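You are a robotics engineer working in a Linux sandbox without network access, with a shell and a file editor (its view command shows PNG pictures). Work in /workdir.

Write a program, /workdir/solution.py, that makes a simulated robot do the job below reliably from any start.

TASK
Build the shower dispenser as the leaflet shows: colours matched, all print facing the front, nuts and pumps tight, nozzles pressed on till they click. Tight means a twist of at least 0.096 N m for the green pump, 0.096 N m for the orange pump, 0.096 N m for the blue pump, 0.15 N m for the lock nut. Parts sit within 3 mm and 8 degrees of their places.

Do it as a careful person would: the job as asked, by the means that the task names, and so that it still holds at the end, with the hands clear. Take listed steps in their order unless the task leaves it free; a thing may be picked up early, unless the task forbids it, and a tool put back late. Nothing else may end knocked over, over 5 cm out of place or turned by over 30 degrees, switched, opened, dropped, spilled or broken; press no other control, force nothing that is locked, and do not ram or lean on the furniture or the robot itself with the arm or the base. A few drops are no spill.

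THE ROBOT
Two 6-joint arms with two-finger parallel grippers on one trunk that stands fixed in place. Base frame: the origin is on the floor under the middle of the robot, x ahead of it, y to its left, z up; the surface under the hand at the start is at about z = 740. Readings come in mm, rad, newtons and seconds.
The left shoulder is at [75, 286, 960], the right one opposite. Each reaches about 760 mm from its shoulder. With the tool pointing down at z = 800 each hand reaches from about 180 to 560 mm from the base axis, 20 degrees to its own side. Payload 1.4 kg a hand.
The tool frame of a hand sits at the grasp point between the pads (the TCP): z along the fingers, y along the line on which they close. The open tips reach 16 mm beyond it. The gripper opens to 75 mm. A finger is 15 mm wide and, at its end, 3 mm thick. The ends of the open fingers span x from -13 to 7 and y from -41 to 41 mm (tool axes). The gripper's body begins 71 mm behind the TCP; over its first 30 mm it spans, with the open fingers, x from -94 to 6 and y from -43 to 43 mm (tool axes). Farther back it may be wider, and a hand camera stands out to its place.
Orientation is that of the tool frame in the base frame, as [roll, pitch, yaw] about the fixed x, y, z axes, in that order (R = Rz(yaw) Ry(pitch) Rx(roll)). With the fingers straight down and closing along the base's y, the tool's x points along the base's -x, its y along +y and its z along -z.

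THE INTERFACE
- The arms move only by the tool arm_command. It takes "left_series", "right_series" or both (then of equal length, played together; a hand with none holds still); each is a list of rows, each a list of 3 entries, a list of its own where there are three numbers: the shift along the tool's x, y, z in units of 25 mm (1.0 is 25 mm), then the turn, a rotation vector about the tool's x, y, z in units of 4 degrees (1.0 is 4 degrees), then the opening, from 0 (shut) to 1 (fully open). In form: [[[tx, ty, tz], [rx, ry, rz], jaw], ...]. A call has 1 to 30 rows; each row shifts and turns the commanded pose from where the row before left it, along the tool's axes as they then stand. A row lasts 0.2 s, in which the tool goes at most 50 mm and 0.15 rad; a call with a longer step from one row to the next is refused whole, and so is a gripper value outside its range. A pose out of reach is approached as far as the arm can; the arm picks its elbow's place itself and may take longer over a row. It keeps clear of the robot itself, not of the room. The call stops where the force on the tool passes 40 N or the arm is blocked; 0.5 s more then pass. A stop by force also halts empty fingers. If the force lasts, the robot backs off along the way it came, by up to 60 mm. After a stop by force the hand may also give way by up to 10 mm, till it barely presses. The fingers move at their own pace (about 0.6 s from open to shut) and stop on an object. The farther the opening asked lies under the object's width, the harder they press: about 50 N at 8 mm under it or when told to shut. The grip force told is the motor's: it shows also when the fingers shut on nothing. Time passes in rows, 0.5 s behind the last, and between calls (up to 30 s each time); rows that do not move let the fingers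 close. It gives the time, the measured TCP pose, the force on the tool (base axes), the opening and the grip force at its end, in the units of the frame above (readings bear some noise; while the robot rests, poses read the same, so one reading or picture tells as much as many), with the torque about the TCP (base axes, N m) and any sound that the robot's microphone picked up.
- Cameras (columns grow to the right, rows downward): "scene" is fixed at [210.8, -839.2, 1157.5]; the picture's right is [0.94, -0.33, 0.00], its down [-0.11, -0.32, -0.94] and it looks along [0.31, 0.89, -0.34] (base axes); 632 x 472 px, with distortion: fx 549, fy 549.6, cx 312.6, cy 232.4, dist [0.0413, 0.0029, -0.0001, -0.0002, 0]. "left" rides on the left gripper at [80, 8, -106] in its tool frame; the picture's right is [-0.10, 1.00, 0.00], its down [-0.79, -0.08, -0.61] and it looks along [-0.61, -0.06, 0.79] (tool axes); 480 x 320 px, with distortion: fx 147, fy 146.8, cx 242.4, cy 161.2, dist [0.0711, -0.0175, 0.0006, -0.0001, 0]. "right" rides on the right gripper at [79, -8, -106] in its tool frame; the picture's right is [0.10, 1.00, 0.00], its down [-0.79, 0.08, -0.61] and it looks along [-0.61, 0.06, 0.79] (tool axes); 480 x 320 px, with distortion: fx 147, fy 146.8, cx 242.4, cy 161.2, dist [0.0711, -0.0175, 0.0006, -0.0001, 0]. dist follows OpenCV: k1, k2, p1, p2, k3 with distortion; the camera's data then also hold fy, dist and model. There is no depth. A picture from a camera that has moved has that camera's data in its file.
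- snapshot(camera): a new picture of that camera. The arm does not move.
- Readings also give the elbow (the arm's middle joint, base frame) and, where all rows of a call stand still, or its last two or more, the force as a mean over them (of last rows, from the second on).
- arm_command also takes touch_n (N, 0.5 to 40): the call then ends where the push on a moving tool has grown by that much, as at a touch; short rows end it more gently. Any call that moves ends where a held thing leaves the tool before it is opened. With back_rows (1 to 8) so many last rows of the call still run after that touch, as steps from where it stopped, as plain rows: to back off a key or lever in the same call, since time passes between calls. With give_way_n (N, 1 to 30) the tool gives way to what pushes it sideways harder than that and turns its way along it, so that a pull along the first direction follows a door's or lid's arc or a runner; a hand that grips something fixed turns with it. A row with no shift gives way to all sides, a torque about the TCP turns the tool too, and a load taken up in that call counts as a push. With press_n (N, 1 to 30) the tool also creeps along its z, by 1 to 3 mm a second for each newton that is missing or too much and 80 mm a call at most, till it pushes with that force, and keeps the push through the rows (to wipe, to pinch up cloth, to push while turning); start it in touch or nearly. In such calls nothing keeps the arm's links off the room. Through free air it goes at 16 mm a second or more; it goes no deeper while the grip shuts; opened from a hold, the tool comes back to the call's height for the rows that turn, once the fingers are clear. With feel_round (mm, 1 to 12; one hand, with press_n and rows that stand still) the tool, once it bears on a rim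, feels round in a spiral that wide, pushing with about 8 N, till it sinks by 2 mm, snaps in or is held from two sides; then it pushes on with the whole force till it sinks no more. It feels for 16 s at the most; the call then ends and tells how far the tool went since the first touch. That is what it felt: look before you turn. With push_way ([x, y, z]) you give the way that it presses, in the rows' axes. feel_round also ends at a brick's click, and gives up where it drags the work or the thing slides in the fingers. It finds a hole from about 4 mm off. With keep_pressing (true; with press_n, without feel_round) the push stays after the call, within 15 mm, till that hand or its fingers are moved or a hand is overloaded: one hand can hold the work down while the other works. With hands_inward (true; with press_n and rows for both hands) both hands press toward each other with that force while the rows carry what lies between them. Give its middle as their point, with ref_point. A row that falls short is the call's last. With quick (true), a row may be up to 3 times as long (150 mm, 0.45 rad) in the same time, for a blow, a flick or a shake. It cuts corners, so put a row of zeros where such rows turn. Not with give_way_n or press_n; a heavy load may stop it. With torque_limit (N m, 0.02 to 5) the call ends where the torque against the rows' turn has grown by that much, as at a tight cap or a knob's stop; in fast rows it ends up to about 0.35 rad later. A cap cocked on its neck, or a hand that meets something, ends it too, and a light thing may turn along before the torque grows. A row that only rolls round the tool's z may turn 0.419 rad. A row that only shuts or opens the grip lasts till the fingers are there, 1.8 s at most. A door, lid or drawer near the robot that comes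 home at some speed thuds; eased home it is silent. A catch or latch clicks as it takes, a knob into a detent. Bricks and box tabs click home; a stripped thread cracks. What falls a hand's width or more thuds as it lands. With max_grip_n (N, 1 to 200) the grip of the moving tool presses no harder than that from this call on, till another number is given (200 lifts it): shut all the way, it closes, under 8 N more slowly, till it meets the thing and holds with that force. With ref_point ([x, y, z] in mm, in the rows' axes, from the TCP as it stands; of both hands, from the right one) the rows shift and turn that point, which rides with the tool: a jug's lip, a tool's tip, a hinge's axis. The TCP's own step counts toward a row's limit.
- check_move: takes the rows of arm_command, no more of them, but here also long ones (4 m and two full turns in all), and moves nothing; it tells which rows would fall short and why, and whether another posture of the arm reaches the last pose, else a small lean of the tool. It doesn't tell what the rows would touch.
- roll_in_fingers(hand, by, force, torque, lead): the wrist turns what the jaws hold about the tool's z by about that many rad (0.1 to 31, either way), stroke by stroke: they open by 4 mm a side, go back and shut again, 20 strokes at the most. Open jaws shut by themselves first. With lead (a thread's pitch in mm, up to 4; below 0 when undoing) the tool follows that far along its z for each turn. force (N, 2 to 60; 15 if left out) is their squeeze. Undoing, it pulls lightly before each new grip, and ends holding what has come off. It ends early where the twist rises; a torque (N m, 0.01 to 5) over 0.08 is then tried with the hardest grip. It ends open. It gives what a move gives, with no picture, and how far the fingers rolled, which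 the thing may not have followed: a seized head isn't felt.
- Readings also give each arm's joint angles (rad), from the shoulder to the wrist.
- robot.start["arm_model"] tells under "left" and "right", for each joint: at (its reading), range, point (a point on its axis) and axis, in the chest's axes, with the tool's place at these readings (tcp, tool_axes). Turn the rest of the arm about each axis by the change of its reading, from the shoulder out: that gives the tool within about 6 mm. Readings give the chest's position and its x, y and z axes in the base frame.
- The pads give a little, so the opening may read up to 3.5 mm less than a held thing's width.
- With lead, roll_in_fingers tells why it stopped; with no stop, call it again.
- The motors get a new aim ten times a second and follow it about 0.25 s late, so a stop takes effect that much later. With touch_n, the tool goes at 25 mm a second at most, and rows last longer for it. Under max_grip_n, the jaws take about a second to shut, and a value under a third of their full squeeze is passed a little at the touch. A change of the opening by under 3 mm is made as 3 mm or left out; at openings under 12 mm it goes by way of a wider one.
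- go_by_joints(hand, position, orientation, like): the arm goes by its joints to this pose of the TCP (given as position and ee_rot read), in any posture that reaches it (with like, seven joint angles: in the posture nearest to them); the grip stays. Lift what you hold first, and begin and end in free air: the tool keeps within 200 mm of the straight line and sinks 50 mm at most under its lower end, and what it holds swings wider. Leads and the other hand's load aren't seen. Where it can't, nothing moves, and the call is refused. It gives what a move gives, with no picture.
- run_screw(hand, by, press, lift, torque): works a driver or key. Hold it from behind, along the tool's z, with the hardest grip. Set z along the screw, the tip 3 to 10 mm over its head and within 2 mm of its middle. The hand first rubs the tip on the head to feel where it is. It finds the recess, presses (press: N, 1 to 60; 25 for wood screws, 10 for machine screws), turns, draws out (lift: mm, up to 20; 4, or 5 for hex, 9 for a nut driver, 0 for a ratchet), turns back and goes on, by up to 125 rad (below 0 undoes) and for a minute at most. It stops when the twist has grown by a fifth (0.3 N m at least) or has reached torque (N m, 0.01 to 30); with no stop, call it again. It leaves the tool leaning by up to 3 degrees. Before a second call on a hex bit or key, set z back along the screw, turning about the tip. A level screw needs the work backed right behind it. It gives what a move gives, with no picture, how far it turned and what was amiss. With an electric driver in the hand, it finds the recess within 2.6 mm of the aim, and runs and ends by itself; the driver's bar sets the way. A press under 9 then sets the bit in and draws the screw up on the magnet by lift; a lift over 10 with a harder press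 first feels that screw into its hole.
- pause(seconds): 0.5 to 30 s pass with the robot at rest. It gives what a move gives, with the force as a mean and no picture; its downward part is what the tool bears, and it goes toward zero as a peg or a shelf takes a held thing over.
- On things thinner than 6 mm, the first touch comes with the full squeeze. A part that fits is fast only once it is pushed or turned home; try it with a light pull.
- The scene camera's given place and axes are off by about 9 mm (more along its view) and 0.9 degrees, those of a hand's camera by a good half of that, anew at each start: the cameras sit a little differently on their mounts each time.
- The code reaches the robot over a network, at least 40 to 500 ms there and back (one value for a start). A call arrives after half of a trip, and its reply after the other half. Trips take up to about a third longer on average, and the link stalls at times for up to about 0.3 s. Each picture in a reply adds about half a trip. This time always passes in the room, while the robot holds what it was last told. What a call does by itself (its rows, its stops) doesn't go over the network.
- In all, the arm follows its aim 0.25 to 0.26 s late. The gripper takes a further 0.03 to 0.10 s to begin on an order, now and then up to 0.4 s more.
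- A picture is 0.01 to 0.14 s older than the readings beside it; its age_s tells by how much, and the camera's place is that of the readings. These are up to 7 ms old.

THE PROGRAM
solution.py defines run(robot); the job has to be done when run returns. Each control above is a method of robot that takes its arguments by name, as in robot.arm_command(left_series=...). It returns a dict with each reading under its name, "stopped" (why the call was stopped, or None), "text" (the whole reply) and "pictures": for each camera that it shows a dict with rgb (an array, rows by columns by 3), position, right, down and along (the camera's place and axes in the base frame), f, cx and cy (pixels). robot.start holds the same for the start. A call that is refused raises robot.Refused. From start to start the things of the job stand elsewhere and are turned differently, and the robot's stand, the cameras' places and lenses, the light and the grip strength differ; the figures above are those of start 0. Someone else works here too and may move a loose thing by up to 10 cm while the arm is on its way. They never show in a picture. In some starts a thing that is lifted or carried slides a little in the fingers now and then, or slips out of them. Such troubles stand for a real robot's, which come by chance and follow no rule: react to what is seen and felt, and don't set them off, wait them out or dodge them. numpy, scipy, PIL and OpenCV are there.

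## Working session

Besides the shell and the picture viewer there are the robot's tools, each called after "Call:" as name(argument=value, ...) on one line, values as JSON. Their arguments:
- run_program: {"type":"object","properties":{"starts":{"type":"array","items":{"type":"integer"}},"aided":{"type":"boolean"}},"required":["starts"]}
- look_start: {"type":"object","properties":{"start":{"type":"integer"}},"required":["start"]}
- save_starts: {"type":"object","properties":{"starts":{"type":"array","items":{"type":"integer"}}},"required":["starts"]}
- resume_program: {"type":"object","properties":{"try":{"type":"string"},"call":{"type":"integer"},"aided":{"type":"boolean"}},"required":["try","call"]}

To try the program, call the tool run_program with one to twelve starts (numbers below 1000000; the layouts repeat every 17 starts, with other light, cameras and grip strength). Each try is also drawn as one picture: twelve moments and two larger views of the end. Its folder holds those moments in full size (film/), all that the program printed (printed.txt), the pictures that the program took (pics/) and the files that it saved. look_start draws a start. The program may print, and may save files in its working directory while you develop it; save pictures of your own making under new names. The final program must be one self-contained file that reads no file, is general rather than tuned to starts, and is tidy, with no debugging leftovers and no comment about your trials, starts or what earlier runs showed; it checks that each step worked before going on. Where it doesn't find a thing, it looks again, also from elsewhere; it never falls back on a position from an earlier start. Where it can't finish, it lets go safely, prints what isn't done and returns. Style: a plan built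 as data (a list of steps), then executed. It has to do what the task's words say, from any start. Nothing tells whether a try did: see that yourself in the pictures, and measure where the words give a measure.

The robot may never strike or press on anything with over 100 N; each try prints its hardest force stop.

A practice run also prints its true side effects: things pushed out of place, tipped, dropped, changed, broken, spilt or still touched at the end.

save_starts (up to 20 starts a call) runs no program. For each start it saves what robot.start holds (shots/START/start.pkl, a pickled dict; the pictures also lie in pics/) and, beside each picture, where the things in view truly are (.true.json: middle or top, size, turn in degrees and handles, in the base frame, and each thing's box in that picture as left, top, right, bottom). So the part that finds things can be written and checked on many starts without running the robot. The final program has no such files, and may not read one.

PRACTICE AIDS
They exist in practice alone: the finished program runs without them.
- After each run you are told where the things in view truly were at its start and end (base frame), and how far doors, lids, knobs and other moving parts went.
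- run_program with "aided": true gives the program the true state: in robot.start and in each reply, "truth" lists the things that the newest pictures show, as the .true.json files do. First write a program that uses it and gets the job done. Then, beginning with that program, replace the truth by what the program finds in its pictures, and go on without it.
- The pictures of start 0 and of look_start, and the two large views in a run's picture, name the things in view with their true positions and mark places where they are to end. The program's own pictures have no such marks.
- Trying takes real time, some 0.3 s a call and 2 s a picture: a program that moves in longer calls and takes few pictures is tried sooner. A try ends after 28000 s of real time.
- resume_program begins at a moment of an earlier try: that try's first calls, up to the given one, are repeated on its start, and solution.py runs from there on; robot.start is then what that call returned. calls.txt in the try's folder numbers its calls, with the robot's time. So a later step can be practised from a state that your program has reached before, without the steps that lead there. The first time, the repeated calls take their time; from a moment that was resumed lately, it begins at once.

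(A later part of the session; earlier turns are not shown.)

```bash
cd /workdir; cat src/f_picture.py src/g_map.py
```

```text
# ---------------------------------------------------------------- pictures

HUES = {"table": (0.14, -0.33), "grey": (0.05, -0.13), "wood": (0.31, -0.56),
        "green": (-0.42, -0.54), "orange": (0.56, -0.92), "blue": (-0.33, 0.27)}
SHADES = np.array([(1.13, 1, 0.72), (1.02, 1, 0.92), (1.02, 1, 0.92), (1, 1, 1), (1.45, 1, 0.52),
                   (0.5, 1, 0.5), (2.1, 1, 0.28), (0.55, 1, 1.6)])
COARSE = 3


def hue_of(rgb):
    logs = np.log(cv2.GaussianBlur(rgb.astype(np.float32), (0, 0), 0.6) + 2)
    return logs[..., ::2] - logs[..., 1:2]


def table_tint(rgb):
    """The gains that give the table its usual hue in this camera."""
    hues, mode = hue_of(rgb).reshape(-1, 2), np.array(HUES["table"])
    for radius in (0.2, 0.12, 0.08, 0.05, 0.05):
        mode = np.median(hues[norm(hues - mode) < radius], 0)
    return np.exp(np.insert(HUES["table"] - mode, 1, 0)).astype(np.float32)


def contrast(first, second):
    """Colour weights that rise from one paint to the other, or zeros where the sign is open."""
    if "black" in (first, second):
        return np.full(3, ((first == "black") - (second == "black")) / 3)
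    if first == second or not {first, second} & set(COLOURS):
        return np.zeros(3)
    return unit(unit(SHADES[PAINTS.index(second)]) - unit(SHADES[PAINTS.index(first)]))


CONTRASTS = np.array([[contrast(first, second) for second in PAINTS] for first in PAINTS])


def sample(image, pixels, mode=cv2.INTER_LINEAR, **options):
    count, width = pixels.size // 2, 1024
    flat = np.zeros((count + width - count % width, 2), np.float32)
    flat[:count] = pixels.reshape(-1, 2)
    values = cv2.remap(image, flat.reshape(-1, width, 2), None, mode, **options)
    return values.reshape(-1, *image.shape[2:])[:count].reshape(pixels.shape[:-1] + image.shape[2:])


class Picture:
    """One picture of a hand's camera, with its lens and the arm's posture at that moment."""

    def __init__(self, data, arm):
        self.arm, self.hand = arm, hand_shape(arm.side, arm.opening)
        self.q = joints_for(arm.root, camera_pose(data) @ inverse(arm.mount))
        self.raw = np.asarray(data["rgb"], np.uint8)
        self.size = np.array(self.raw.shape[1::-1])
        self.focal = np.array([data["f"], data.get("fy", data["f"])])
        self.centre = np.array([data["cx"], data["cy"]])
        self.dist = np.asarray(data.get("dist", np.zeros(5)), float)
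        self.likeness = self.sort_paints(self.raw * arm.tint)
        self.place()

    def place(self):
        self.pose, self.tool = self.arm.camera_at(self.q), self.arm.tool_at(self.q)

    def sort_paints(self, rgb):
        """For each paint, how much each pixel looks like it, from -100 to 100."""
        hues = hue_of(rgb)
        gaps = {name: norm(hues - np.float32(hue)) for name, hue in HUES.items()}
        lead = {name: (np.min([gaps[other] for other in gaps if other != name], 0) - gaps[name]) / 0.08
                for name in gaps}
        lead["orange"] = np.minimum(-0.58 - hues[..., 1], hues[..., 0] - 0.25) / 0.08
        lead["blue"] = (hues[..., 1] - hues[..., 0] + 0.03) / 0.1
        level = np.median(rgb[..., 1][lead["table"] > 0.5]) if (lead["table"] > 0.5).any() else 170
        light = rgb.max(-1) / level
        for colour in (*COLOURS, "wood"):
            lead[colour] = np.minimum(lead[colour], (light - 0.1) / 0.08)
        lead["black"] = (0.42 - light) / 0.15
        lead["grey"] = np.maximum(lead["grey"], (0.15 - light) / 0.08)
        self.gain = self.arm.tint * np.float32(170 / level)
        return {name: (100 * np.clip(value, -1, 1)).astype(np.int8) for name, value in lead.items()}

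    def distort(self, flat):
        k1, k2, p1, p2, k3 = self.dist
        x, y = flat[..., 0], flat[..., 1]
        r2 = x * x + y * y
        held = np.minimum(r2, 4.0)
        radial = 1 + held * (k1 + held * (k2 + held * k3))
        return np.stack([x * radial + 2 * p1 * x * y + p2 * (r2 + 2 * x * x),
                         y * radial + p1 * (r2 + 2 * y * y) + 2 * p2 * x * y], -1)

    def pixels(self, points):
        local = (points - self.pose[:3, 3]) @ self.pose[:3, :3]
        flat = local[..., :2] / np.maximum(local[..., 2:], 1.0)
        flat /= np.maximum(norm(flat)[..., None] / 6, 1)
        return self.distort(flat) * self.focal + self.centre

    def rays(self, pixels):
        flat = seen = (pixels - self.centre) / self.focal
        for _ in range(6):
            flat = flat + seen - self.distort(flat)
        return unit(np.concatenate([flat, np.ones_like(flat[..., :1])], -1)) @ self.pose[:3, :3].T

    def shows(self, pixels, margin=4):
        return ((pixels >= margin) & (pixels <= self.size - 1 - margin)).all(-1)

    def cast(self, pixels, things):
        """What the hand and these things put at these pixels: distance, paint, and whether it is the hand."""
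        rays = self.rays(pixels).reshape(-1, 3)
        depth, paint, hand = np.full(len(rays), 5000.0), np.zeros(len(rays), int), np.zeros(len(rays), bool)
        for shape, pose in [(thing.kind, thing.pose) for thing in things] + [(self.hand, self.tool)]:
            far, painted = shape.cast(apply(inverse(pose), self.pose[:3, 3]), rays @ pose[:3, :3])
            nearer = far < depth
            depth[nearer], paint[nearer], hand[nearer] = far[nearer], painted[nearer], shape is self.hand
        return [value.reshape(pixels.shape[:-1]) for value in (depth, paint, hand)]

    def edge_offsets(self, pixels, normals, contrasts, ridges, reach):
        """Along each normal: where the picture has a line of the kind expected, and how clear it is."""
        steps = np.arange(-np.ceil(3 * reach) - 2.5, np.ceil(3 * reach) + 2.6, 0.5)
        line, along = pixels[:, None] + normals[:, None] * steps[:, None], normals[:, None, ::-1] * [1, -1]
        rgb = self.raw * self.gain
        profile = sum(sample(rgb, line + k * along, borderMode=cv2.BORDER_REPLICATE) for k in (-1, 0, 1)) / 3
        rise = profile[:, 5:-3] - profile[:, 3:-5]
        answer = np.where(contrasts.any(1)[:, None], (rise * contrasts[:, None]).sum(-1), 0.4 * norm(rise))
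        answer[ridges] = 0.5 * (profile[:, 4:-4] - (profile[:, 8:] + profile[:, :-8]) / 2)[ridges].mean(-1)
        before, here, after, steps = answer[:, :-2], answer[:, 1:-1], answer[:, 2:], steps[5:-5]
        merit = ((here >= before) & (here > after)) * np.maximum(here, 0) * np.exp(-(steps / reach) ** 2 / 2)
        best = np.arange(len(pixels)), merit.argmax(1)
        bend = np.minimum(before[best] - 2 * here[best] + after[best], -1e-6)
        offsets = steps[best[1]] + np.clip(0.25 * (before[best] - after[best]) / bend, -0.25, 0.25)
        return offsets, (merit[best] > 0) * here[best] ** 2 / (here[best] ** 2 + 12)


class Backdrop:
    """A picture together with what the hand and the known things hide or explain in it."""

    def __init__(self, picture, things):
        self.picture = picture
        cells = grid(*[np.arange(COARSE // 2, size + COARSE, COARSE) for size in picture.size[::-1]])[:, ::-1]
        depth, paint, _ = picture.cast(cells.reshape(-1, len(np.unique(cells[:, 0])), 2), things)
        self.depth, self.paint = cv2.erode(depth.astype(np.float32), np.ones((3, 3))), paint
        self.maps = {}

    def enlarged(self, coarse):
        width, height = self.picture.size
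        return coarse.repeat(COARSE, 0).repeat(COARSE, 1)[:height, :width]

    def open_map(self, paint):
        """A paint's likeness, with zeros where a known thing has that paint."""
        if paint not in self.maps:
            alike = [PAINTS.index(name) for name in (("steel", "white", "black") if paint == "grey" else [paint])]
            taken = cv2.dilate(np.isin(self.paint, alike).astype(np.uint8), np.ones((3, 3)))
            likeness = self.picture.likeness[paint]
            if paint == "orange":
                wooden = self.enlarged(self.paint == PAINTS.index("wood"))
                likeness = np.where(wooden, np.minimum(likeness, -self.picture.likeness["wood"]), likeness)
            self.maps[paint] = (likeness * self.enlarged(taken == 0)).astype(np.int16)
        return self.maps[paint]

    def evidence(self, kind, poses):
        """For each pose: how well the marks' outlines agree with the picture, and how much of them is in view."""
        total, eyes = np.zeros((2, len(poses))), apply(inverse(poses), self.picture.pose[:3, 3])
        for mark in kind.marks:
            facing = mark.faces @ eyes.T > (mark.faces * mark.points).sum(-1)[..., None]
            point, pose = np.nonzero(facing[0] != facing[1])
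            placed = np.einsum("nij,...nj->...ni", poses[pose, :3, :3], mark.probes[:, :, point], optimize=True)
            pixels = self.picture.pixels((placed + poses[pose, :3, 3]).astype(np.float32))
            distance = norm(eyes[pose] - mark.points[point])
            free = sample(self.depth, pixels / COARSE - 0.33, mode=cv2.INTER_NEAREST) > distance - 12
            inside, outside = sample(self.open_map(mark.paint), pixels) * free / 100
            seen = (inside != 0) & (outside != 0)
            weights = mark.lengths[point] * np.minimum(1, 250 / distance) * mark.share
            weights /= np.bincount(pose, mark.lengths[point], len(poses))[pose]
            for row, values in zip(total, (seen * (inside - outside) / 2, seen)):
                row += np.bincount(pose, weights * values.mean(0), len(poses))
        return total


# ---------------------------------------------------------------- the map

RESTING = np.array([8, 8, 0.2, 0.002, 0.002, 0.15])
LOOSE = np.array([8, 8, 6, 0.2, 0.2, 0.2])
MODEL_ERROR = np.diag(np.array([0.2, 0.2, 0.2, 0.002, 0.002, 0.002]) ** 2)
HALO = 0.3      # pixels by which all outlines of a thing may seem too wide or too narrow
Edges = namedtuple("Edges", "points ways weights contrasts ridges outward")


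class Map:
    """Where the things are and how the arms truly lie, estimated together in one Kalman filter."""

    def __init__(self, start):
        self.arms = [Arm(name, start, k * ARM_SPREAD.size) for k, name in enumerate(("left", "right"))]
        self.things = make_things(2 * ARM_SPREAD.size)
        self.spread = np.diag(np.r_[np.tile(ARM_SPREAD.ravel(), 2), np.ones(6 * len(self.things))] ** 2)
        self.random = np.random.default_rng(0)

    def known(self, *without):
        return [thing for thing in self.things.values() if thing.known and thing not in without]

    def put(self, thing, pose, spread, parent=None):
        """Takes the thing to be at this pose, to within this spread in its parent's axes."""
        thing.parent, thing.known = parent, True
        thing.local = pose if parent is None else inverse(parent.pose) @ pose
        self.spread[thing.slot, :] = self.spread[:, thing.slot] = 0
        self.loosen(thing, spread)

    def loosen(self, thing, spread):
        self.spread[thing.slot, thing.slot] += np.square(spread)

    def effects(self, node):
        """How each unknown shifts and turns a thing or a tool, about the room's origin."""
        matrix = np.zeros((6, len(self.spread)))
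        if isinstance(node, Arm):
            matrix[:, node.slot] = node.effects(node.tool_at, node.q)
        elif node is not None:
            axes = np.eye(3) if node.parent is None else node.parent.pose[:3, :3]
            matrix = self.effects(node.parent)
            matrix[:, node.slot] = lever(-node.pose[:3, 3]) @ np.kron(np.eye(2), axes)
        return matrix

    def absorb(self, change):
        for arm in self.arms:
            arm.errors = arm.errors + change[arm.slot].reshape(ARM_SPREAD.shape)
        for thing in self.known():
            thing.local = nudged(thing.local, change[thing.slot])

    def enter(self, picture):
        """Forgets what held only for the posture of this arm's last picture."""
        arm = picture.arm
        keep, slot = np.exp(-norm(picture.q - arm.last_look) / 0.7), arm.slot.reshape(-1, 6)[WOBBLE]
        arm.last_look = picture.q
        arm.errors[WOBBLE] *= keep
        self.spread[slot, :] *= keep
        self.spread[:, slot] *= keep
        self.spread[slot, slot] += (1 - keep ** 2) * ARM_SPREAD[WOBBLE] ** 2
        picture.place()

    # ------------------------------------------------------------ searching by paint

    def best_pose(self, kind, backdrops, poses, jitter):
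        """The pose that agrees best with the pictures, starting from these; and its score, at most 1."""
        for scale in (0.5, 0.3, 0.17, 0.1, 0):
            agreement, seen = np.sum([backdrop.evidence(kind, poses) for backdrop in backdrops], 0)
            scores = agreement / (seen + 0.2 * np.sqrt(len(backdrops)))
            order = np.argsort(-scores)[:12]
            best = poses[order[0]], scores[order[0]]
            steps = scale * self.random.standard_normal((25, len(order), 6)) @ jitter
            steps[0] = 0
            centred = poses[order] @ frame(kind.middle)
            poses = (nudged(centred, steps) @ frame(-kind.middle)).reshape(-1, 4, 4)
        return best

    def search(self, thing, backdrops, rest_):
        """Looks all over the pictures for the thing in one of its ways of resting."""
        mark, spots = thing.kind.marks[0], [np.zeros((0, 3))]
        centre = apply(rest_, mark.centre)
        for backdrop in backdrops:
            rays = backdrop.picture.rays(np.argwhere(backdrop.open_map(mark.paint)[::2, ::2] > 50)[:, ::-1] * 2.0)
            eye, rays = backdrop.picture.pose[:3, 3], rays[rays[:, 2] < -0.1]
            points = eye + rays * (centre[2] - eye[2]) / rays[:, 2:]
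            spots.append(points[(np.abs(points[:, :2] - [550, 0]) < [400, 680]).all(1)])
        cells, votes = np.unique((np.vstack(spots) / 8).round() * 8 * [1, 1, 0], axis=0, return_counts=True)
        if not len(cells):
            return None, 0
        count = int(np.clip(12 * len(cells), 200, 2500))
        chosen = cells[self.random.choice(len(cells), count, p=np.sqrt(votes) / np.sqrt(votes).sum())]
        poses = frame(chosen, about(Z, self.random.uniform(0, 2 * np.pi, count))) @ frame(-centre * [1, 1, 0]) @ rest_
        jitter = np.diag([8 + thing.kind.radius / 5, 8 + thing.kind.radius / 5, 0, 0, 0, 0.6])
        pose, _ = self.best_pose(thing.kind, backdrops, poses, jitter)
        turned = nudged(pose @ frame(mark.centre), np.outer(np.arange(0, 360, 7.5) * DEG, np.eye(6)[5]))
        return self.best_pose(thing.kind, backdrops, turned @ frame(-mark.centre), jitter / 4)

    # ------------------------------------------------------------ measuring by edges

    def edge_points(self, picture, thing):
        """Points along those lines of the thing that show in the picture."""
        pose, eye = thing.pose, picture.pose[:3, 3]
        start, end, styles = thing.kind.lines(apply(inverse(pose), eye))
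        lengths = np.minimum(norm(picture.pixels(apply(pose, start)) - picture.pixels(apply(pose, end))), 300) / 2.5
        counts = np.maximum(lengths.round(), 1).astype(int)
        points, line = subdivide(start, end, counts)
        ways, styles, weights = unit(end - start)[line], styles[line], np.minimum(lengths / counts, 1)[line]
        pixels, normals, _ = self.edge_geometry(picture, pose, points, ways)
        probes = pixels + normals * np.array([0, -0.7, 0.7, -2.5, 2.5])[:, None, None]
        depth, paint, hand = picture.cast(np.clip(probes, -50, picture.size + 50), self.known())
        keep = picture.shows(pixels) & (depth[0] > norm(apply(pose, points) - eye) - 0.8)
        keep &= (hand[1:3] == hand[3:]).all(0)
        keep &= (paint[1] != paint[2]) | (styles != Shape.EDGE) | (paint[1] == PAINTS.index("steel"))
        outward = np.sign(depth[2] - depth[1]) * (np.abs(depth[2] - depth[1]) > 8) * (styles == Shape.EDGE)
        values = points, ways, weights, CONTRASTS[paint[1], paint[2]], styles == Shape.RIDGE, outward
        return Edges(*[value[keep] for value in values])

    @staticmethod
    def edge_geometry(picture, pose, points, ways):
        """Pixels and normals of edge points, and how a step of the thing moves them along the normals."""
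        placed = apply(pose, points)
        pixels = picture.pixels(placed)
        slopes = (picture.pixels(placed + 0.01 * np.eye(3)[:, None]) - pixels) / 0.01
        normals = unit(np.einsum("kna,nk->na", slopes, ways @ pose[:3, :3].T))[:, ::-1] * [1, -1]
        pull = np.einsum("kna,na->nk", slopes, normals)
        return pixels, normals, np.c_[pull, np.cross(placed - pose[:3, 3], pull)]

    def fit(self, picture, thing, prior):
        """Moves the thing onto its edges in the picture; gives the fit's quality and its normal equations."""
        expected = thing.pose
        to_local = np.eye(4) if thing.parent is None else inverse(thing.parent.pose)
        edges = self.edge_points(picture, thing)
        if edges.weights.sum() < 6:
            return None
        slopes = self.edge_geometry(picture, expected, edges.points, edges.ways)[2]
        doubt = np.sqrt(((slopes @ prior) * slopes).sum(1).mean())
        if doubt > 2:
            at_middle = lever(thing.middle - expected[:3, 3])
            jitter = 1.3 * np.linalg.cholesky(at_middle @ prior @ at_middle.T + 1e-9 * np.eye(6)).T
            steps = self.random.standard_normal((int(min(40 * doubt ** 2, 1200)), 6)) @ jitter
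            poses = nudged(expected @ frame(thing.kind.middle), steps) @ frame(-thing.kind.middle)
            backdrop = Backdrop(picture, self.known(thing))
            thing.local = to_local @ self.best_pose(thing.kind, [backdrop], poses, jitter)[0]
        prior = np.pad(prior, (0, 1)) + np.diag([0] * 6 + [HALO ** 2])
        for k, reach in enumerate([3, 3, 2, 2, 1.3, 1.3, 0.9, 0.9][0 if doubt > 2 else 3 if doubt > 0.9 else 5:]):
            if doubt > 0.9 and k % 2 == (doubt <= 2):
                edges = self.edge_points(picture, thing)
                if edges.weights.sum() < 6:
                    return None
            pixels, normals, slopes = self.edge_geometry(picture, thing.pose, edges.points, edges.ways)
            offsets, clarity = picture.edge_offsets(pixels, normals, edges.contrasts, edges.ridges, reach)
            slopes, step = np.c_[slopes, edges.outward], np.r_[step_between(expected, thing.pose), 0]
            offsets += slopes @ step
            trust = clarity * edges.weights / np.sqrt(1 + edges.weights.sum() / 60) / (0.55 * reach) ** 2
            for _ in range(4):
                weighted = slopes.T * trust / (1 + ((offsets - slopes @ step) / (0.8 * reach)) ** 2) ** 2
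                information, pull = weighted @ slopes, weighted @ offsets
                step = np.linalg.solve(np.eye(7) + prior @ information, prior @ pull)
            thing.local = to_local @ nudged(expected, step[:6])
        self.halo = step[6]
        quality = (clarity * edges.weights) @ (np.abs(offsets - slopes @ step) < 0.8) / edges.weights.sum()
        shared = information[:6, 6] / (information[6, 6] + HALO ** -2)
        return quality, edges.weights.sum(), information[:6, :6] - np.outer(shared, information[6, :6]), pull[:6] - shared * pull[6]

    def measure(self, picture, thing, least=0.42):
        """Corrects the map by the thing's edges. Gives the fit's quality, or None if too little is in view."""
        if not len(thing.kind.edges) or not picture.shows(picture.pixels(thing.middle), -100):
            return None
        link = self.effects(thing)
        link[:, picture.arm.slot] -= picture.arm.effects(picture.arm.camera_at, picture.q)
        link = lever(thing.pose[:3, 3]) @ link
        prior, before = link @ self.spread @ link.T, thing.local
        result = self.fit(picture, thing, prior + MODEL_ERROR)
        thing.local = before
        if result is None:
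            return None
        quality, count, information, pull = result
        damping = np.linalg.inv(np.eye(6) + information @ (prior + MODEL_ERROR))
        surprise = (damping @ pull) @ (prior + MODEL_ERROR) @ (damping @ pull)
        self.last_fit = quality, count, surprise, self.halo
        if quality >= least and surprise < 40:
            gain = self.spread @ link.T @ damping
            self.spread -= gain @ information @ link @ self.spread
            self.spread = (self.spread + self.spread.T) / 2
            self.absorb(gain @ pull)
            picture.place()
            return quality
        return 0.0

    def take_in(self, picture, *wanted):
        """Measures the known things in a picture, these first; gives the quality of each one's fit."""
        self.enter(picture)
        others = sorted(self.known(*wanted), key=lambda thing: -len(thing.kind.marks) * thing.kind.radius)
        fits = {thing: self.measure(picture, thing, thing.kind.least if thing in wanted else 0.6) for thing in [*wanted, *others]}
        for thing in fits:
            if fits[thing] and thing.kind.printed:
                self.read_print(picture, thing)
        return fits

    def read_print(self, picture, thing):
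        """Counts pale spots on the thing's sides, and turns its frame so that the print is on the front."""
        turns, patch = thing.kind.printed
        sides = thing.pose @ turns
        points = apply(sides, patch)
        pixels, to_eye = picture.pixels(points), picture.pose[:3, 3] - points
        seen = picture.shows(pixels) & (picture.cast(pixels, self.known())[0] > norm(to_eye) - 2)
        seen &= (unit(to_eye) * -sides[:, None, :3, 1]).sum(-1) > 0.3
        pale = sample(picture.likeness[thing.name.split()[0]].astype(np.int16), pixels) < 0
        thing.paleness = thing.paleness + np.c_[(pale & seen).sum(1), seen.sum(1)]
        best = np.argmax((thing.paleness[:, 0] + 3) / (thing.paleness[:, 1] + 10))
        thing.local, thing.paleness = thing.local @ turns[best], np.roll(thing.paleness, -best, 0)

    def find(self, thing, pictures, least=0.3, rests=None):
        """Searches the pictures for a thing and checks it by its edges; says whether it is known now."""
        thing.known, thing.paleness = False, 0
        for picture in pictures:
            picture.place()
        backdrops = [Backdrop(picture, self.known()) for picture in pictures]
        for k, rest_ in enumerate(thing.kind.rests[:rests]):
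            pose, score = self.search(thing, backdrops, rest_)
            self.last_score = score
            if score < least:
                continue
            self.put(thing, pose, LOOSE if k else RESTING if len(pictures) > 1 else RESTING * [3, 3, 1, 1, 1, 1])
            fits = []
            for picture in sorted(pictures, key=lambda picture: norm(picture.pose[:3, 3] - thing.middle)):
                self.enter(picture)
                fits.append(self.measure(picture, thing, thing.kind.least + 0.1))
                if fits[-1] and thing.kind.printed:
                    self.read_print(picture, thing)
            fits = [fit for fit in fits if fit is not None]
            self.last_fits = fits
            if not len(thing.kind.edges) or (fits and np.mean(np.array(fits) > 0) >= 0.4):
                return True
            thing.known = False
        return False
```

```bash
cd /workdir; cat src/h_space.py src/i_rig.py src/j_carry.py
```

```text
# ---------------------------------------------------------------- free space

PLATFORM_EDGE, PLATFORM_TOP = 168.0, 865.0


@functools.lru_cache(40)
def hand_skin(side, opening):
    """Points on the hand, closer together towards the fingertips."""
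    solids = hand_shape(side, opening).solids
    return np.vstack([solid.skin(5 if solid.centre[2] > -20 else 9) for solid in solids]).astype(np.float32)


@functools.cache
def kind_skin(kind):
    return np.vstack([solid.skin(7) for solid in kind.solids]).astype(np.float32)


class Space:
    """A height map of the things on the table, widened by several margins."""
    CELL, CORNER, CELLS = 2.0, np.array([60.0, -760.0]), np.array([450, 760])
    MARGINS = np.array([1, 3, 6, 10, 16, 50])

    def __init__(self, things):
        height = np.zeros(self.CELLS, np.float32)
        height[:int((PLATFORM_EDGE - self.CORNER[0]) / self.CELL)] = PLATFORM_TOP
        for thing in things:
            for solid in thing.kind.solids:
                self.stamp(height, solid, thing.pose)
        self.maps = []
        for margin in self.MARGINS:
            disc = cv2.getStructuringElement(cv2.MORPH_ELLIPSE, [2 * int(margin / self.CELL) + 1] * 2)
            self.maps.append(cv2.dilate(height, disc) + np.float32(margin))
        self.maps = np.array(self.maps).reshape(len(self.MARGINS), -1)

    def stamp(self, height, solid, pose):
        corners = (apply(pose, solid.corners)[:, :2] - self.CORNER) / self.CELL
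        low, high = np.clip([corners.min(0) - 1, corners.max(0) + 2], 0, self.CELLS).astype(int)
        cells = grid(np.arange(low[0], high[0]), np.arange(low[1], high[1]))
        planes = solid.planes @ inverse(pose)
        outside = ((cells + 0.5) * self.CELL + self.CORNER) @ planes[:, :2].T + planes[:, 3] - 0.8
        level = -outside / np.where(np.abs(planes[:, 2]) < 1e-6, 1e-6, planes[:, 2])
        top = np.where(planes[:, 2] > -1e-6, level, np.inf).min(1)
        there = top > np.where(planes[:, 2] > -1e-6, TABLE, level).max(1)
        np.maximum.at(height, tuple(cells[there].T), top[there] - 0.8)

    def cells(self, points):
        cells = np.clip((points[..., :2] - self.CORNER) / self.CELL, 0, self.CELLS - 1).astype(np.int32)
        return cells[..., 0] * self.CELLS[1] + cells[..., 1]

    def room(self, poses, points):
        """For each pose, the widest margin that these points keep; 0 where they touch."""
        room = np.zeros(len(poses))
        for rows in np.array_split(np.arange(len(poses)), 1 + len(poses) // 200):
            placed = apply(poses[rows].astype(np.float32), points)
            cells, z = self.cells(placed), placed[..., 2]
            clear = z.min(1, initial=np.inf) > TABLE + 0.8
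            for margin, height in zip(self.MARGINS[:-1], self.maps):
                clear[clear] = (z[clear] > height[cells[clear]]).all(1)
                room[rows[clear]] = margin
        return room

    def arm_room(self, arm, q, points):
        """The same for postures of an arm, with its wrist and forearm."""
        joints = chain(arm.root, q)[1]
        links = np.stack([joints[:, 4], joints[:, 3], joints[:, 2:4].mean(1)], 1)
        clear = (links[..., 2] > np.maximum(self.maps[-1][self.cells(links)], TABLE + 50)).all(1)
        return self.room(arm.tool_at(q), points) * clear

    def route(self, arm, start, goal, points):
        """Postures to pass from one posture to another with these points of the hand and its load."""
        @functools.cache
        def room_between(a, b):
            a, b = np.array(a), np.array(b)
            q = np.linspace(a, b, 2 + int(np.abs(b - a) @ [500, 450, 350, 250, 200, 150] / 14))
            return self.arm_room(arm, q[1:], points).min()

        def ways_out(q):
            pose = arm.tool_at(q)
            inward = unit((arm.root - pose[:3, 3]) * [1, 1, 0])
            sideways = np.array([0 * X, 50 * inward, 120 * inward, -60 * inward, -90 * X])
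            found = arm.joints_for(shifted(pose, np.vstack([sideways + rise * Z for rise in (0, 35, 70, 110, 160, 220)])))
            return [q, *found[1:][leeway(found[1:]) > 0.04]]

        ends = np.maximum(self.arm_room(arm, np.array([start, goal]), points), 0)
        hubs = [[], *[[np.r_[yaw, HOME[1:5], roll]] for yaw, roll in ((start[0], start[5]), (goal[0], goal[5]))]]
        routes = [np.array([start, a, *hub, b, goal]) for a in ways_out(start) for b in ways_out(goal) for hub in hubs]
        routes.sort(key=lambda route: norm(np.diff(route, axis=0) * [4, 4, 3, 2, 2, 1]).sum())
        for margin in (16, 10, 6, 3):
            for route in routes:
                needs = [min(margin, ends[0]), *[margin] * (len(route) - 3), min(margin, ends[1])]
                if all(norm(b - a) < 1e-9 or room_between(tuple(a), tuple(b)) >= need
                       for a, b, need in zip(route, route[1:], needs)):
                    return [b for a, b in zip(route, route[1:]) if norm(b - a) > 1e-9]
        raise Trouble(f"no free way for the {arm.name} arm")


# ---------------------------------------------------------------- moving and looking

def push(force=(0, 0, 0), torque=(0, 0, 0)):
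    return np.r_[force, torque].astype(float)


class Rig:
    """The robot's controls, with the soft joints' lag made up for."""

    def __init__(self, robot):
        self.robot, self.map = robot, Map(robot.start)
        self.arms, self.things = self.map.arms, self.map.things
        self.busy, self.clicked, self.picture, self.fits = self.arms[0], False, None, {}

    def call(self, control, **arguments):
        try:
            reply = getattr(self.robot, control)(**arguments)
        except self.robot.Refused as refusal:
            raise Trouble(f"{control} was refused: {refusal}") from None
        for arm in self.arms:
            arm.read(reply)
        self.clicked |= any(sound in reply["text"] for sound in ("click", "snap"))
        return reply["stopped"]

    def held(self, arm):
        return next((thing for thing in self.map.known() if thing.parent is arm), None)

    def look(self, arm, *wanted):
        """Takes a picture and corrects the map by it; says whether all wanted things were where expected."""
        self.picture = Picture(self.robot.snapshot(camera=arm.name)["pictures"][arm.name], arm)
        arm.q = self.picture.q
        self.fits = self.map.take_in(self.picture, *wanted)
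        return all(self.fits[thing] for thing in wanted)

    def send(self, arm, aims, jaws=None, **options):
        """Sends one row for each of these aims of the joints."""
        poses = chain(arm.root, np.array([arm.aim, *aims]))[0]
        steps = inverse(poses[:-1]) @ poses[1:]
        rows = list(map(list, zip((steps[:, :3, 3] / 25).round(9).tolist(), (turn_of(steps) / 4 / DEG).round(9).tolist(),
                                  jaws or [arm.jaw] * len(steps))))
        for part in np.array_split(np.arange(len(rows)), 1 + (len(rows) - 1) // 30):
            stopped = self.call("arm_command", **{f"{arm.name}_series": rows[part[0]:part[-1] + 1]}, **options)
            if stopped:
                arm.aim, arm.astray = arm.q, True
                raise Trouble(f"the {arm.name} arm was stopped: {stopped}")
            arm.aim = aims[part[-1]]

    def rebase(self, arm):
        """Makes the robot's aim and the one reckoned here the same again."""
        pose = chain(arm.root, arm.q)[0]
        arm.aim, arm.astray = arm.q, False
        self.call("go_by_joints", hand=arm.name, position=pose[:3, 3].tolist(),
                  orientation=Rotation.from_matrix(pose[:3, :3]).as_euler("xyz").tolist())

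    def lead(self, arm, path, wrench):
        """How far the aims must lie beyond the joints to exert this wrench at the pads and bear the load."""
        load = self.held(arm)
        wrench = wrench + push(Z * load.kind.weight) if load else wrench
        return load_torques(arm.root, path, wrench, apply(chain(arm.root, path)[0], PAD)) / STIFFNESS + arm.droop

    def follow(self, arm, path, lead):
        """Sends a path of joint angles with this lead, and puts in rows where a step would be too long."""
        aims = np.vstack([arm.aim, path + lead])
        poses = chain(arm.root, aims)[0]
        steps = step_between(poses[:-1], poses[1:])
        counts = np.maximum(norm(steps[:, :3]) / 47, norm(steps[:, 3:]) / 0.145).astype(int) + 1
        self.send(arm, np.vstack([np.linspace(a, b, n + 1)[1:] for a, b, n in zip(aims, aims[1:], counts)]))

    def drag_along(self, arm, path, wrench=push()):
        """Follows a path with the aims ahead by what the joints' friction takes."""
        rates = np.diff(np.vstack([arm.q, path]), axis=0)
        self.follow(arm, path, self.lead(arm, path, wrench) + FRICTION * np.tanh(rates / 0.0005))

    @staticmethod
    def pace(poses, speed):
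        """Shares of the way along these poses, one for each row, with a soft start and stop."""
        steps = step_between(poses[:-1], poses[1:])
        rows = len(steps) * max(norm(steps[:, :3]).max() / (0.2 * speed), norm(steps[:, 3:]).max() / 0.135)
        count = int(rows + min(rows, 1.2)) + 1
        pace = np.minimum(np.minimum(np.arange(1, count + 1) / 1.7, np.arange(count, 0, -1) / 2.2), 1)
        return np.cumsum(pace) / pace.sum()

    def drive(self, arm, goals, speed=215):
        """Moves the joints straight through these readings; speed is in mm a second."""
        legs = [start + np.outer(self.pace(chain(arm.root, np.linspace(start, end, 9))[0], speed), end - start)
                for start, end in zip([arm.q, *goals], goals)]
        if legs:
            self.drag_along(arm, np.vstack(legs))

    def line(self, arm, pose, shares):
        path = arm.joints_for(between(arm.pose, pose, shares))
        if leeway(path[-1]) < 0:
            raise Trouble(f"the {arm.name} arm cannot reach that far")
        return path

    def glide(self, arm, pose, speed=100, wrench=push()):
        """Moves the tool in a straight line."""
        self.drag_along(arm, self.line(arm, pose, self.pace(np.array([arm.pose, pose]), speed)), wrench)

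    def ease(self, arm, pose, speed=40, wrench=push()):
        """Moves the tool in a straight line with a dying tremble, which frees the joints from their friction."""
        shares = np.r_[self.pace(np.array([arm.pose, pose]), speed), np.ones(4)]
        shares = np.r_[shares, np.ones(max(9 - len(shares), 0))]
        left = np.arange(len(shares))[::-1]
        tremble = np.minimum(0.55 + 0.15 * left, 1.7) * (-1) ** left * (left > 0)
        path = self.line(arm, pose, shares)
        self.follow(arm, path, self.lead(arm, path, np.outer(shares, wrench)) + np.outer(tremble, FRICTION))

    def settle(self, arm, pose, speed=40):
        """Eases to a pose in free air, and learns by how much the joints fall short there."""
        self.ease(arm, pose, speed)
        arm.droop = np.clip(arm.droop + 0.6 * (arm.joints_for(pose) - arm.q), -FRICTION, FRICTION)

    def scrub(self, arm, pose, sideways, down):
        """Holds the aim at a pose and pushes down and all round in a spiral, with these forces."""
        angles = np.arange(14) * 2 * np.pi / 4.6
        swell = sideways * np.interp(np.arange(14), [0, 7, 10, 13], [0.4, 1, 1, 0])
        twist = swell * np.sin(0.63 * angles) * self.held(arm).kind.corners[:, 0].max() / 1000
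        wrenches = np.c_[swell * np.cos(angles), swell * np.sin(angles), np.full(14, -down), np.outer(twist, Z)]
        path = np.tile(arm.joints_for(pose), (14, 1))
        self.follow(arm, path, self.lead(arm, path, wrenches))

    def relax(self, arm):
        """Aims the joints where they are, so that the hand pushes no more."""
        self.follow(arm, np.linspace(arm.aim, arm.q, 3)[1:], 0)

    def grip(self, arm, opening, newtons=200):
        arm.jaw = float(np.clip(opening / 75, 0, 1))
        self.send(arm, [arm.aim], max_grip_n=newtons)

    def skin(self, arm):
        """Points on the hand and on what it holds."""
        load = self.held(arm)
        points = hand_skin(arm.side, round(arm.opening if load else max(arm.opening, 75 * arm.jaw)))
        return points if load is None else np.vstack([points, apply(load.local, kind_skin(load.kind))], dtype=np.float32)

    def space(self, *without):
        return Space([thing for thing in self.map.known(*without) if thing.parent not in self.arms])

    def travel(self, arm, goal):
        """Takes the other arm out of the way, and goes round all things to a posture."""
        self.busy, other, arm.droop = arm, self.arms[arm.side > 0], 0.0
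        if np.abs(other.q - other.resting).max() > 0.1:
            self.drive(other, self.space().route(other, other.q, other.resting, self.skin(other)))
        self.drive(arm, self.space().route(arm, arm.q, goal, self.skin(arm)))


# ---------------------------------------------------------------- choosing grasps

TAKING_GAP, LEAVING_GAP, HOVER = 8.0, 4.0, 45.0
REGRASP_COST = 6.0
Carry = namedtuple("Carry", "arm grasp pose goal")


def strain(arm, tools, lift):
    """How awkward these tool poses are for the arm, there and that much higher; infinite out of reach."""
    q = arm.joints_for(np.array([tools, shifted(tools, lift * Z)]))
    margins = np.minimum(q - LOWEST, HIGHEST - q)
    cost = (2 * np.exp(-margins / 0.14).sum(-1) + 0.3 * q[..., 4] ** 2 + 0.1 * q[..., 5] ** 2).max(0)
    cost += (norm((tools[..., :3, 3] - arm.root)[..., :2]) / 600) ** 3
    camera_clear = apply(tools, [88, 0, -120])[..., 2] > TABLE + 24
    return np.where((margins.min((0, -1)) > 0.07) & camera_clear, cost, np.inf)


def crowding(room):
    """The cost of having no more room than this."""
    return np.select([room >= 10, room >= 6, room >= 3, room >= 1], [0, 0.2, 0.8, 3], np.inf)


def lift_for(space, kind, pose):
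    """How far a thing must rise from a pose to be clear of all others."""
    lifts = np.arange(HOVER, 140, 10)
    return lifts[np.argmax(space.room(shifted(pose, np.outer(lifts, Z)), kind_skin(kind)) >= 10)]


def parking(space, kind, area, rests, allowed=None):
    """Poses on free spots of the table, spread over the area (two corners) and in all turns."""
    spots = grid(np.arange(max(area[0, 0], 270), min(area[1, 0], 540), 15), np.arange(*area[:, 1], 15))
    spots = spots[space.maps[-1][space.cells(spots)] < TABLE]
    spots, chosen = spots[allowed(spots)] if allowed else spots, []
    for spot in spots[np.argsort(np.abs(spots[:, 0] - 370) + 0.25 * np.abs(spots[:, 1]))]:
        if len(chosen) < 14 and all(norm(spot - other) > 75 for other in chosen):
            chosen.append(spot)
    poses = np.array([frame([*spot, 0], about(Z, yaw)) @ frame(-apply(rest_, kind.middle) * [1, 1, 0]) @ rest_
                      for spot in chosen for yaw in np.arange(12) * 30 * DEG for rest_ in rests]).reshape(-1, 4, 4)
    return poses[space.room(shifted(poses, 2 * Z), kind_skin(kind)) >= 16]


class Carrier:
    """Finds the cheapest chain of carries that takes a thing to one of its goals, by way of the table."""

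    def __init__(self, arms, space, thing, goals, parks, goal_costs=0.0):
        self.space, self.thing, self.goals = space, thing, len(goals)
        self.holds = [(arm, grasp) for arm in arms for grasp in thing.kind.grasps]
        self.in_hand = thing.parent in arms
        if self.in_hand:
            self.holds.append((thing.parent, Grasp(inverse(thing.local), thing.parent.opening, 0.0)))
        self.poses = np.concatenate([[thing.pose], goals, parks])
        self.grasps = np.array([grasp.pose for _, grasp in self.holds])
        self.costs = np.tile([grasp.cost / 2 for _, grasp in self.holds], (len(self.poses), 1))
        self.costs[1:1 + self.goals] += np.reshape(goal_costs, (-1, 1))
        lifts = [lift_for(space, thing.kind, pose) for pose in self.poses[:2]]
        lifts = [lifts[0]] + [lifts[1]] * self.goals + [HOVER] * len(parks)
        for arm in arms:
            columns = np.flatnonzero([holder is arm for holder, _ in self.holds])
            for costs, pose, lift in zip(self.costs, self.poses, lifts):
                costs[columns] += strain(arm, pose @ self.grasps[columns], lift)
        self.checked = np.zeros(self.costs.shape, bool)
        if self.in_hand:
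            self.costs[0], self.costs[0, -1], self.checked[0] = np.inf, 0, True

    def check(self, row, column):
        """Adds the cost of crowding at a pose, for this hold and the best others of its kind."""
        arm, width = self.holds[column][0], self.holds[column][1].width
        alike = np.array([holder is arm and grasp.width == width for holder, grasp in self.holds])
        columns = np.flatnonzero(alike & ~self.checked[row] & np.isfinite(self.costs[row]))
        gap = LEAVING_GAP if 0 < row <= self.goals else TAKING_GAP
        q = arm.joints_for(self.poses[row] @ self.grasps[columns])
        self.costs[row, columns] += crowding(self.space.arm_room(arm, q, hand_skin(arm.side, round(width + 2 * gap))))
        self.checked[row, columns] = True

    def cheapest(self):
        """The cheapest chain by the costs known so far, as rows and columns: take, set, take, ... set."""
        totals, origins = [self.costs[0]], []
        for _ in range(3):
            arrivals = self.costs + totals[-1]
            departures = self.costs + arrivals.min(1)[:, None] + REGRASP_COST
            departures[:1 + self.goals] = departures[:, len(self.holds) - self.in_hand:] = np.inf
            totals.append(departures.min(0))
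            origins.append((departures.argmin(0), arrivals.argmin(1)))
        ends = np.array(totals)[:, None] + self.costs[1:1 + self.goals]
        stage, goal, column = np.unravel_index(ends.argmin(), ends.shape)
        if not np.isfinite(ends.min()):
            return None
        links = [(goal + 1, column)]
        for rows, columns in origins[:stage][::-1]:
            row = rows[column]
            links, column = [(row, columns[row]), (row, column), *links], columns[row]
        return [(0, column), *links]

    def first_carry(self):
        """The first carry of the cheapest chain that has room; its goal is None if it ends on the way."""
        while links := self.cheapest():
            unchecked = [link for link in links if not self.checked[link]]
            if not unchecked:
                row, column = links[1]
                return Carry(*self.holds[column], self.poses[row], row - 1 if row <= self.goals else None)
            self.check(*unchecked[0])
        return None
```

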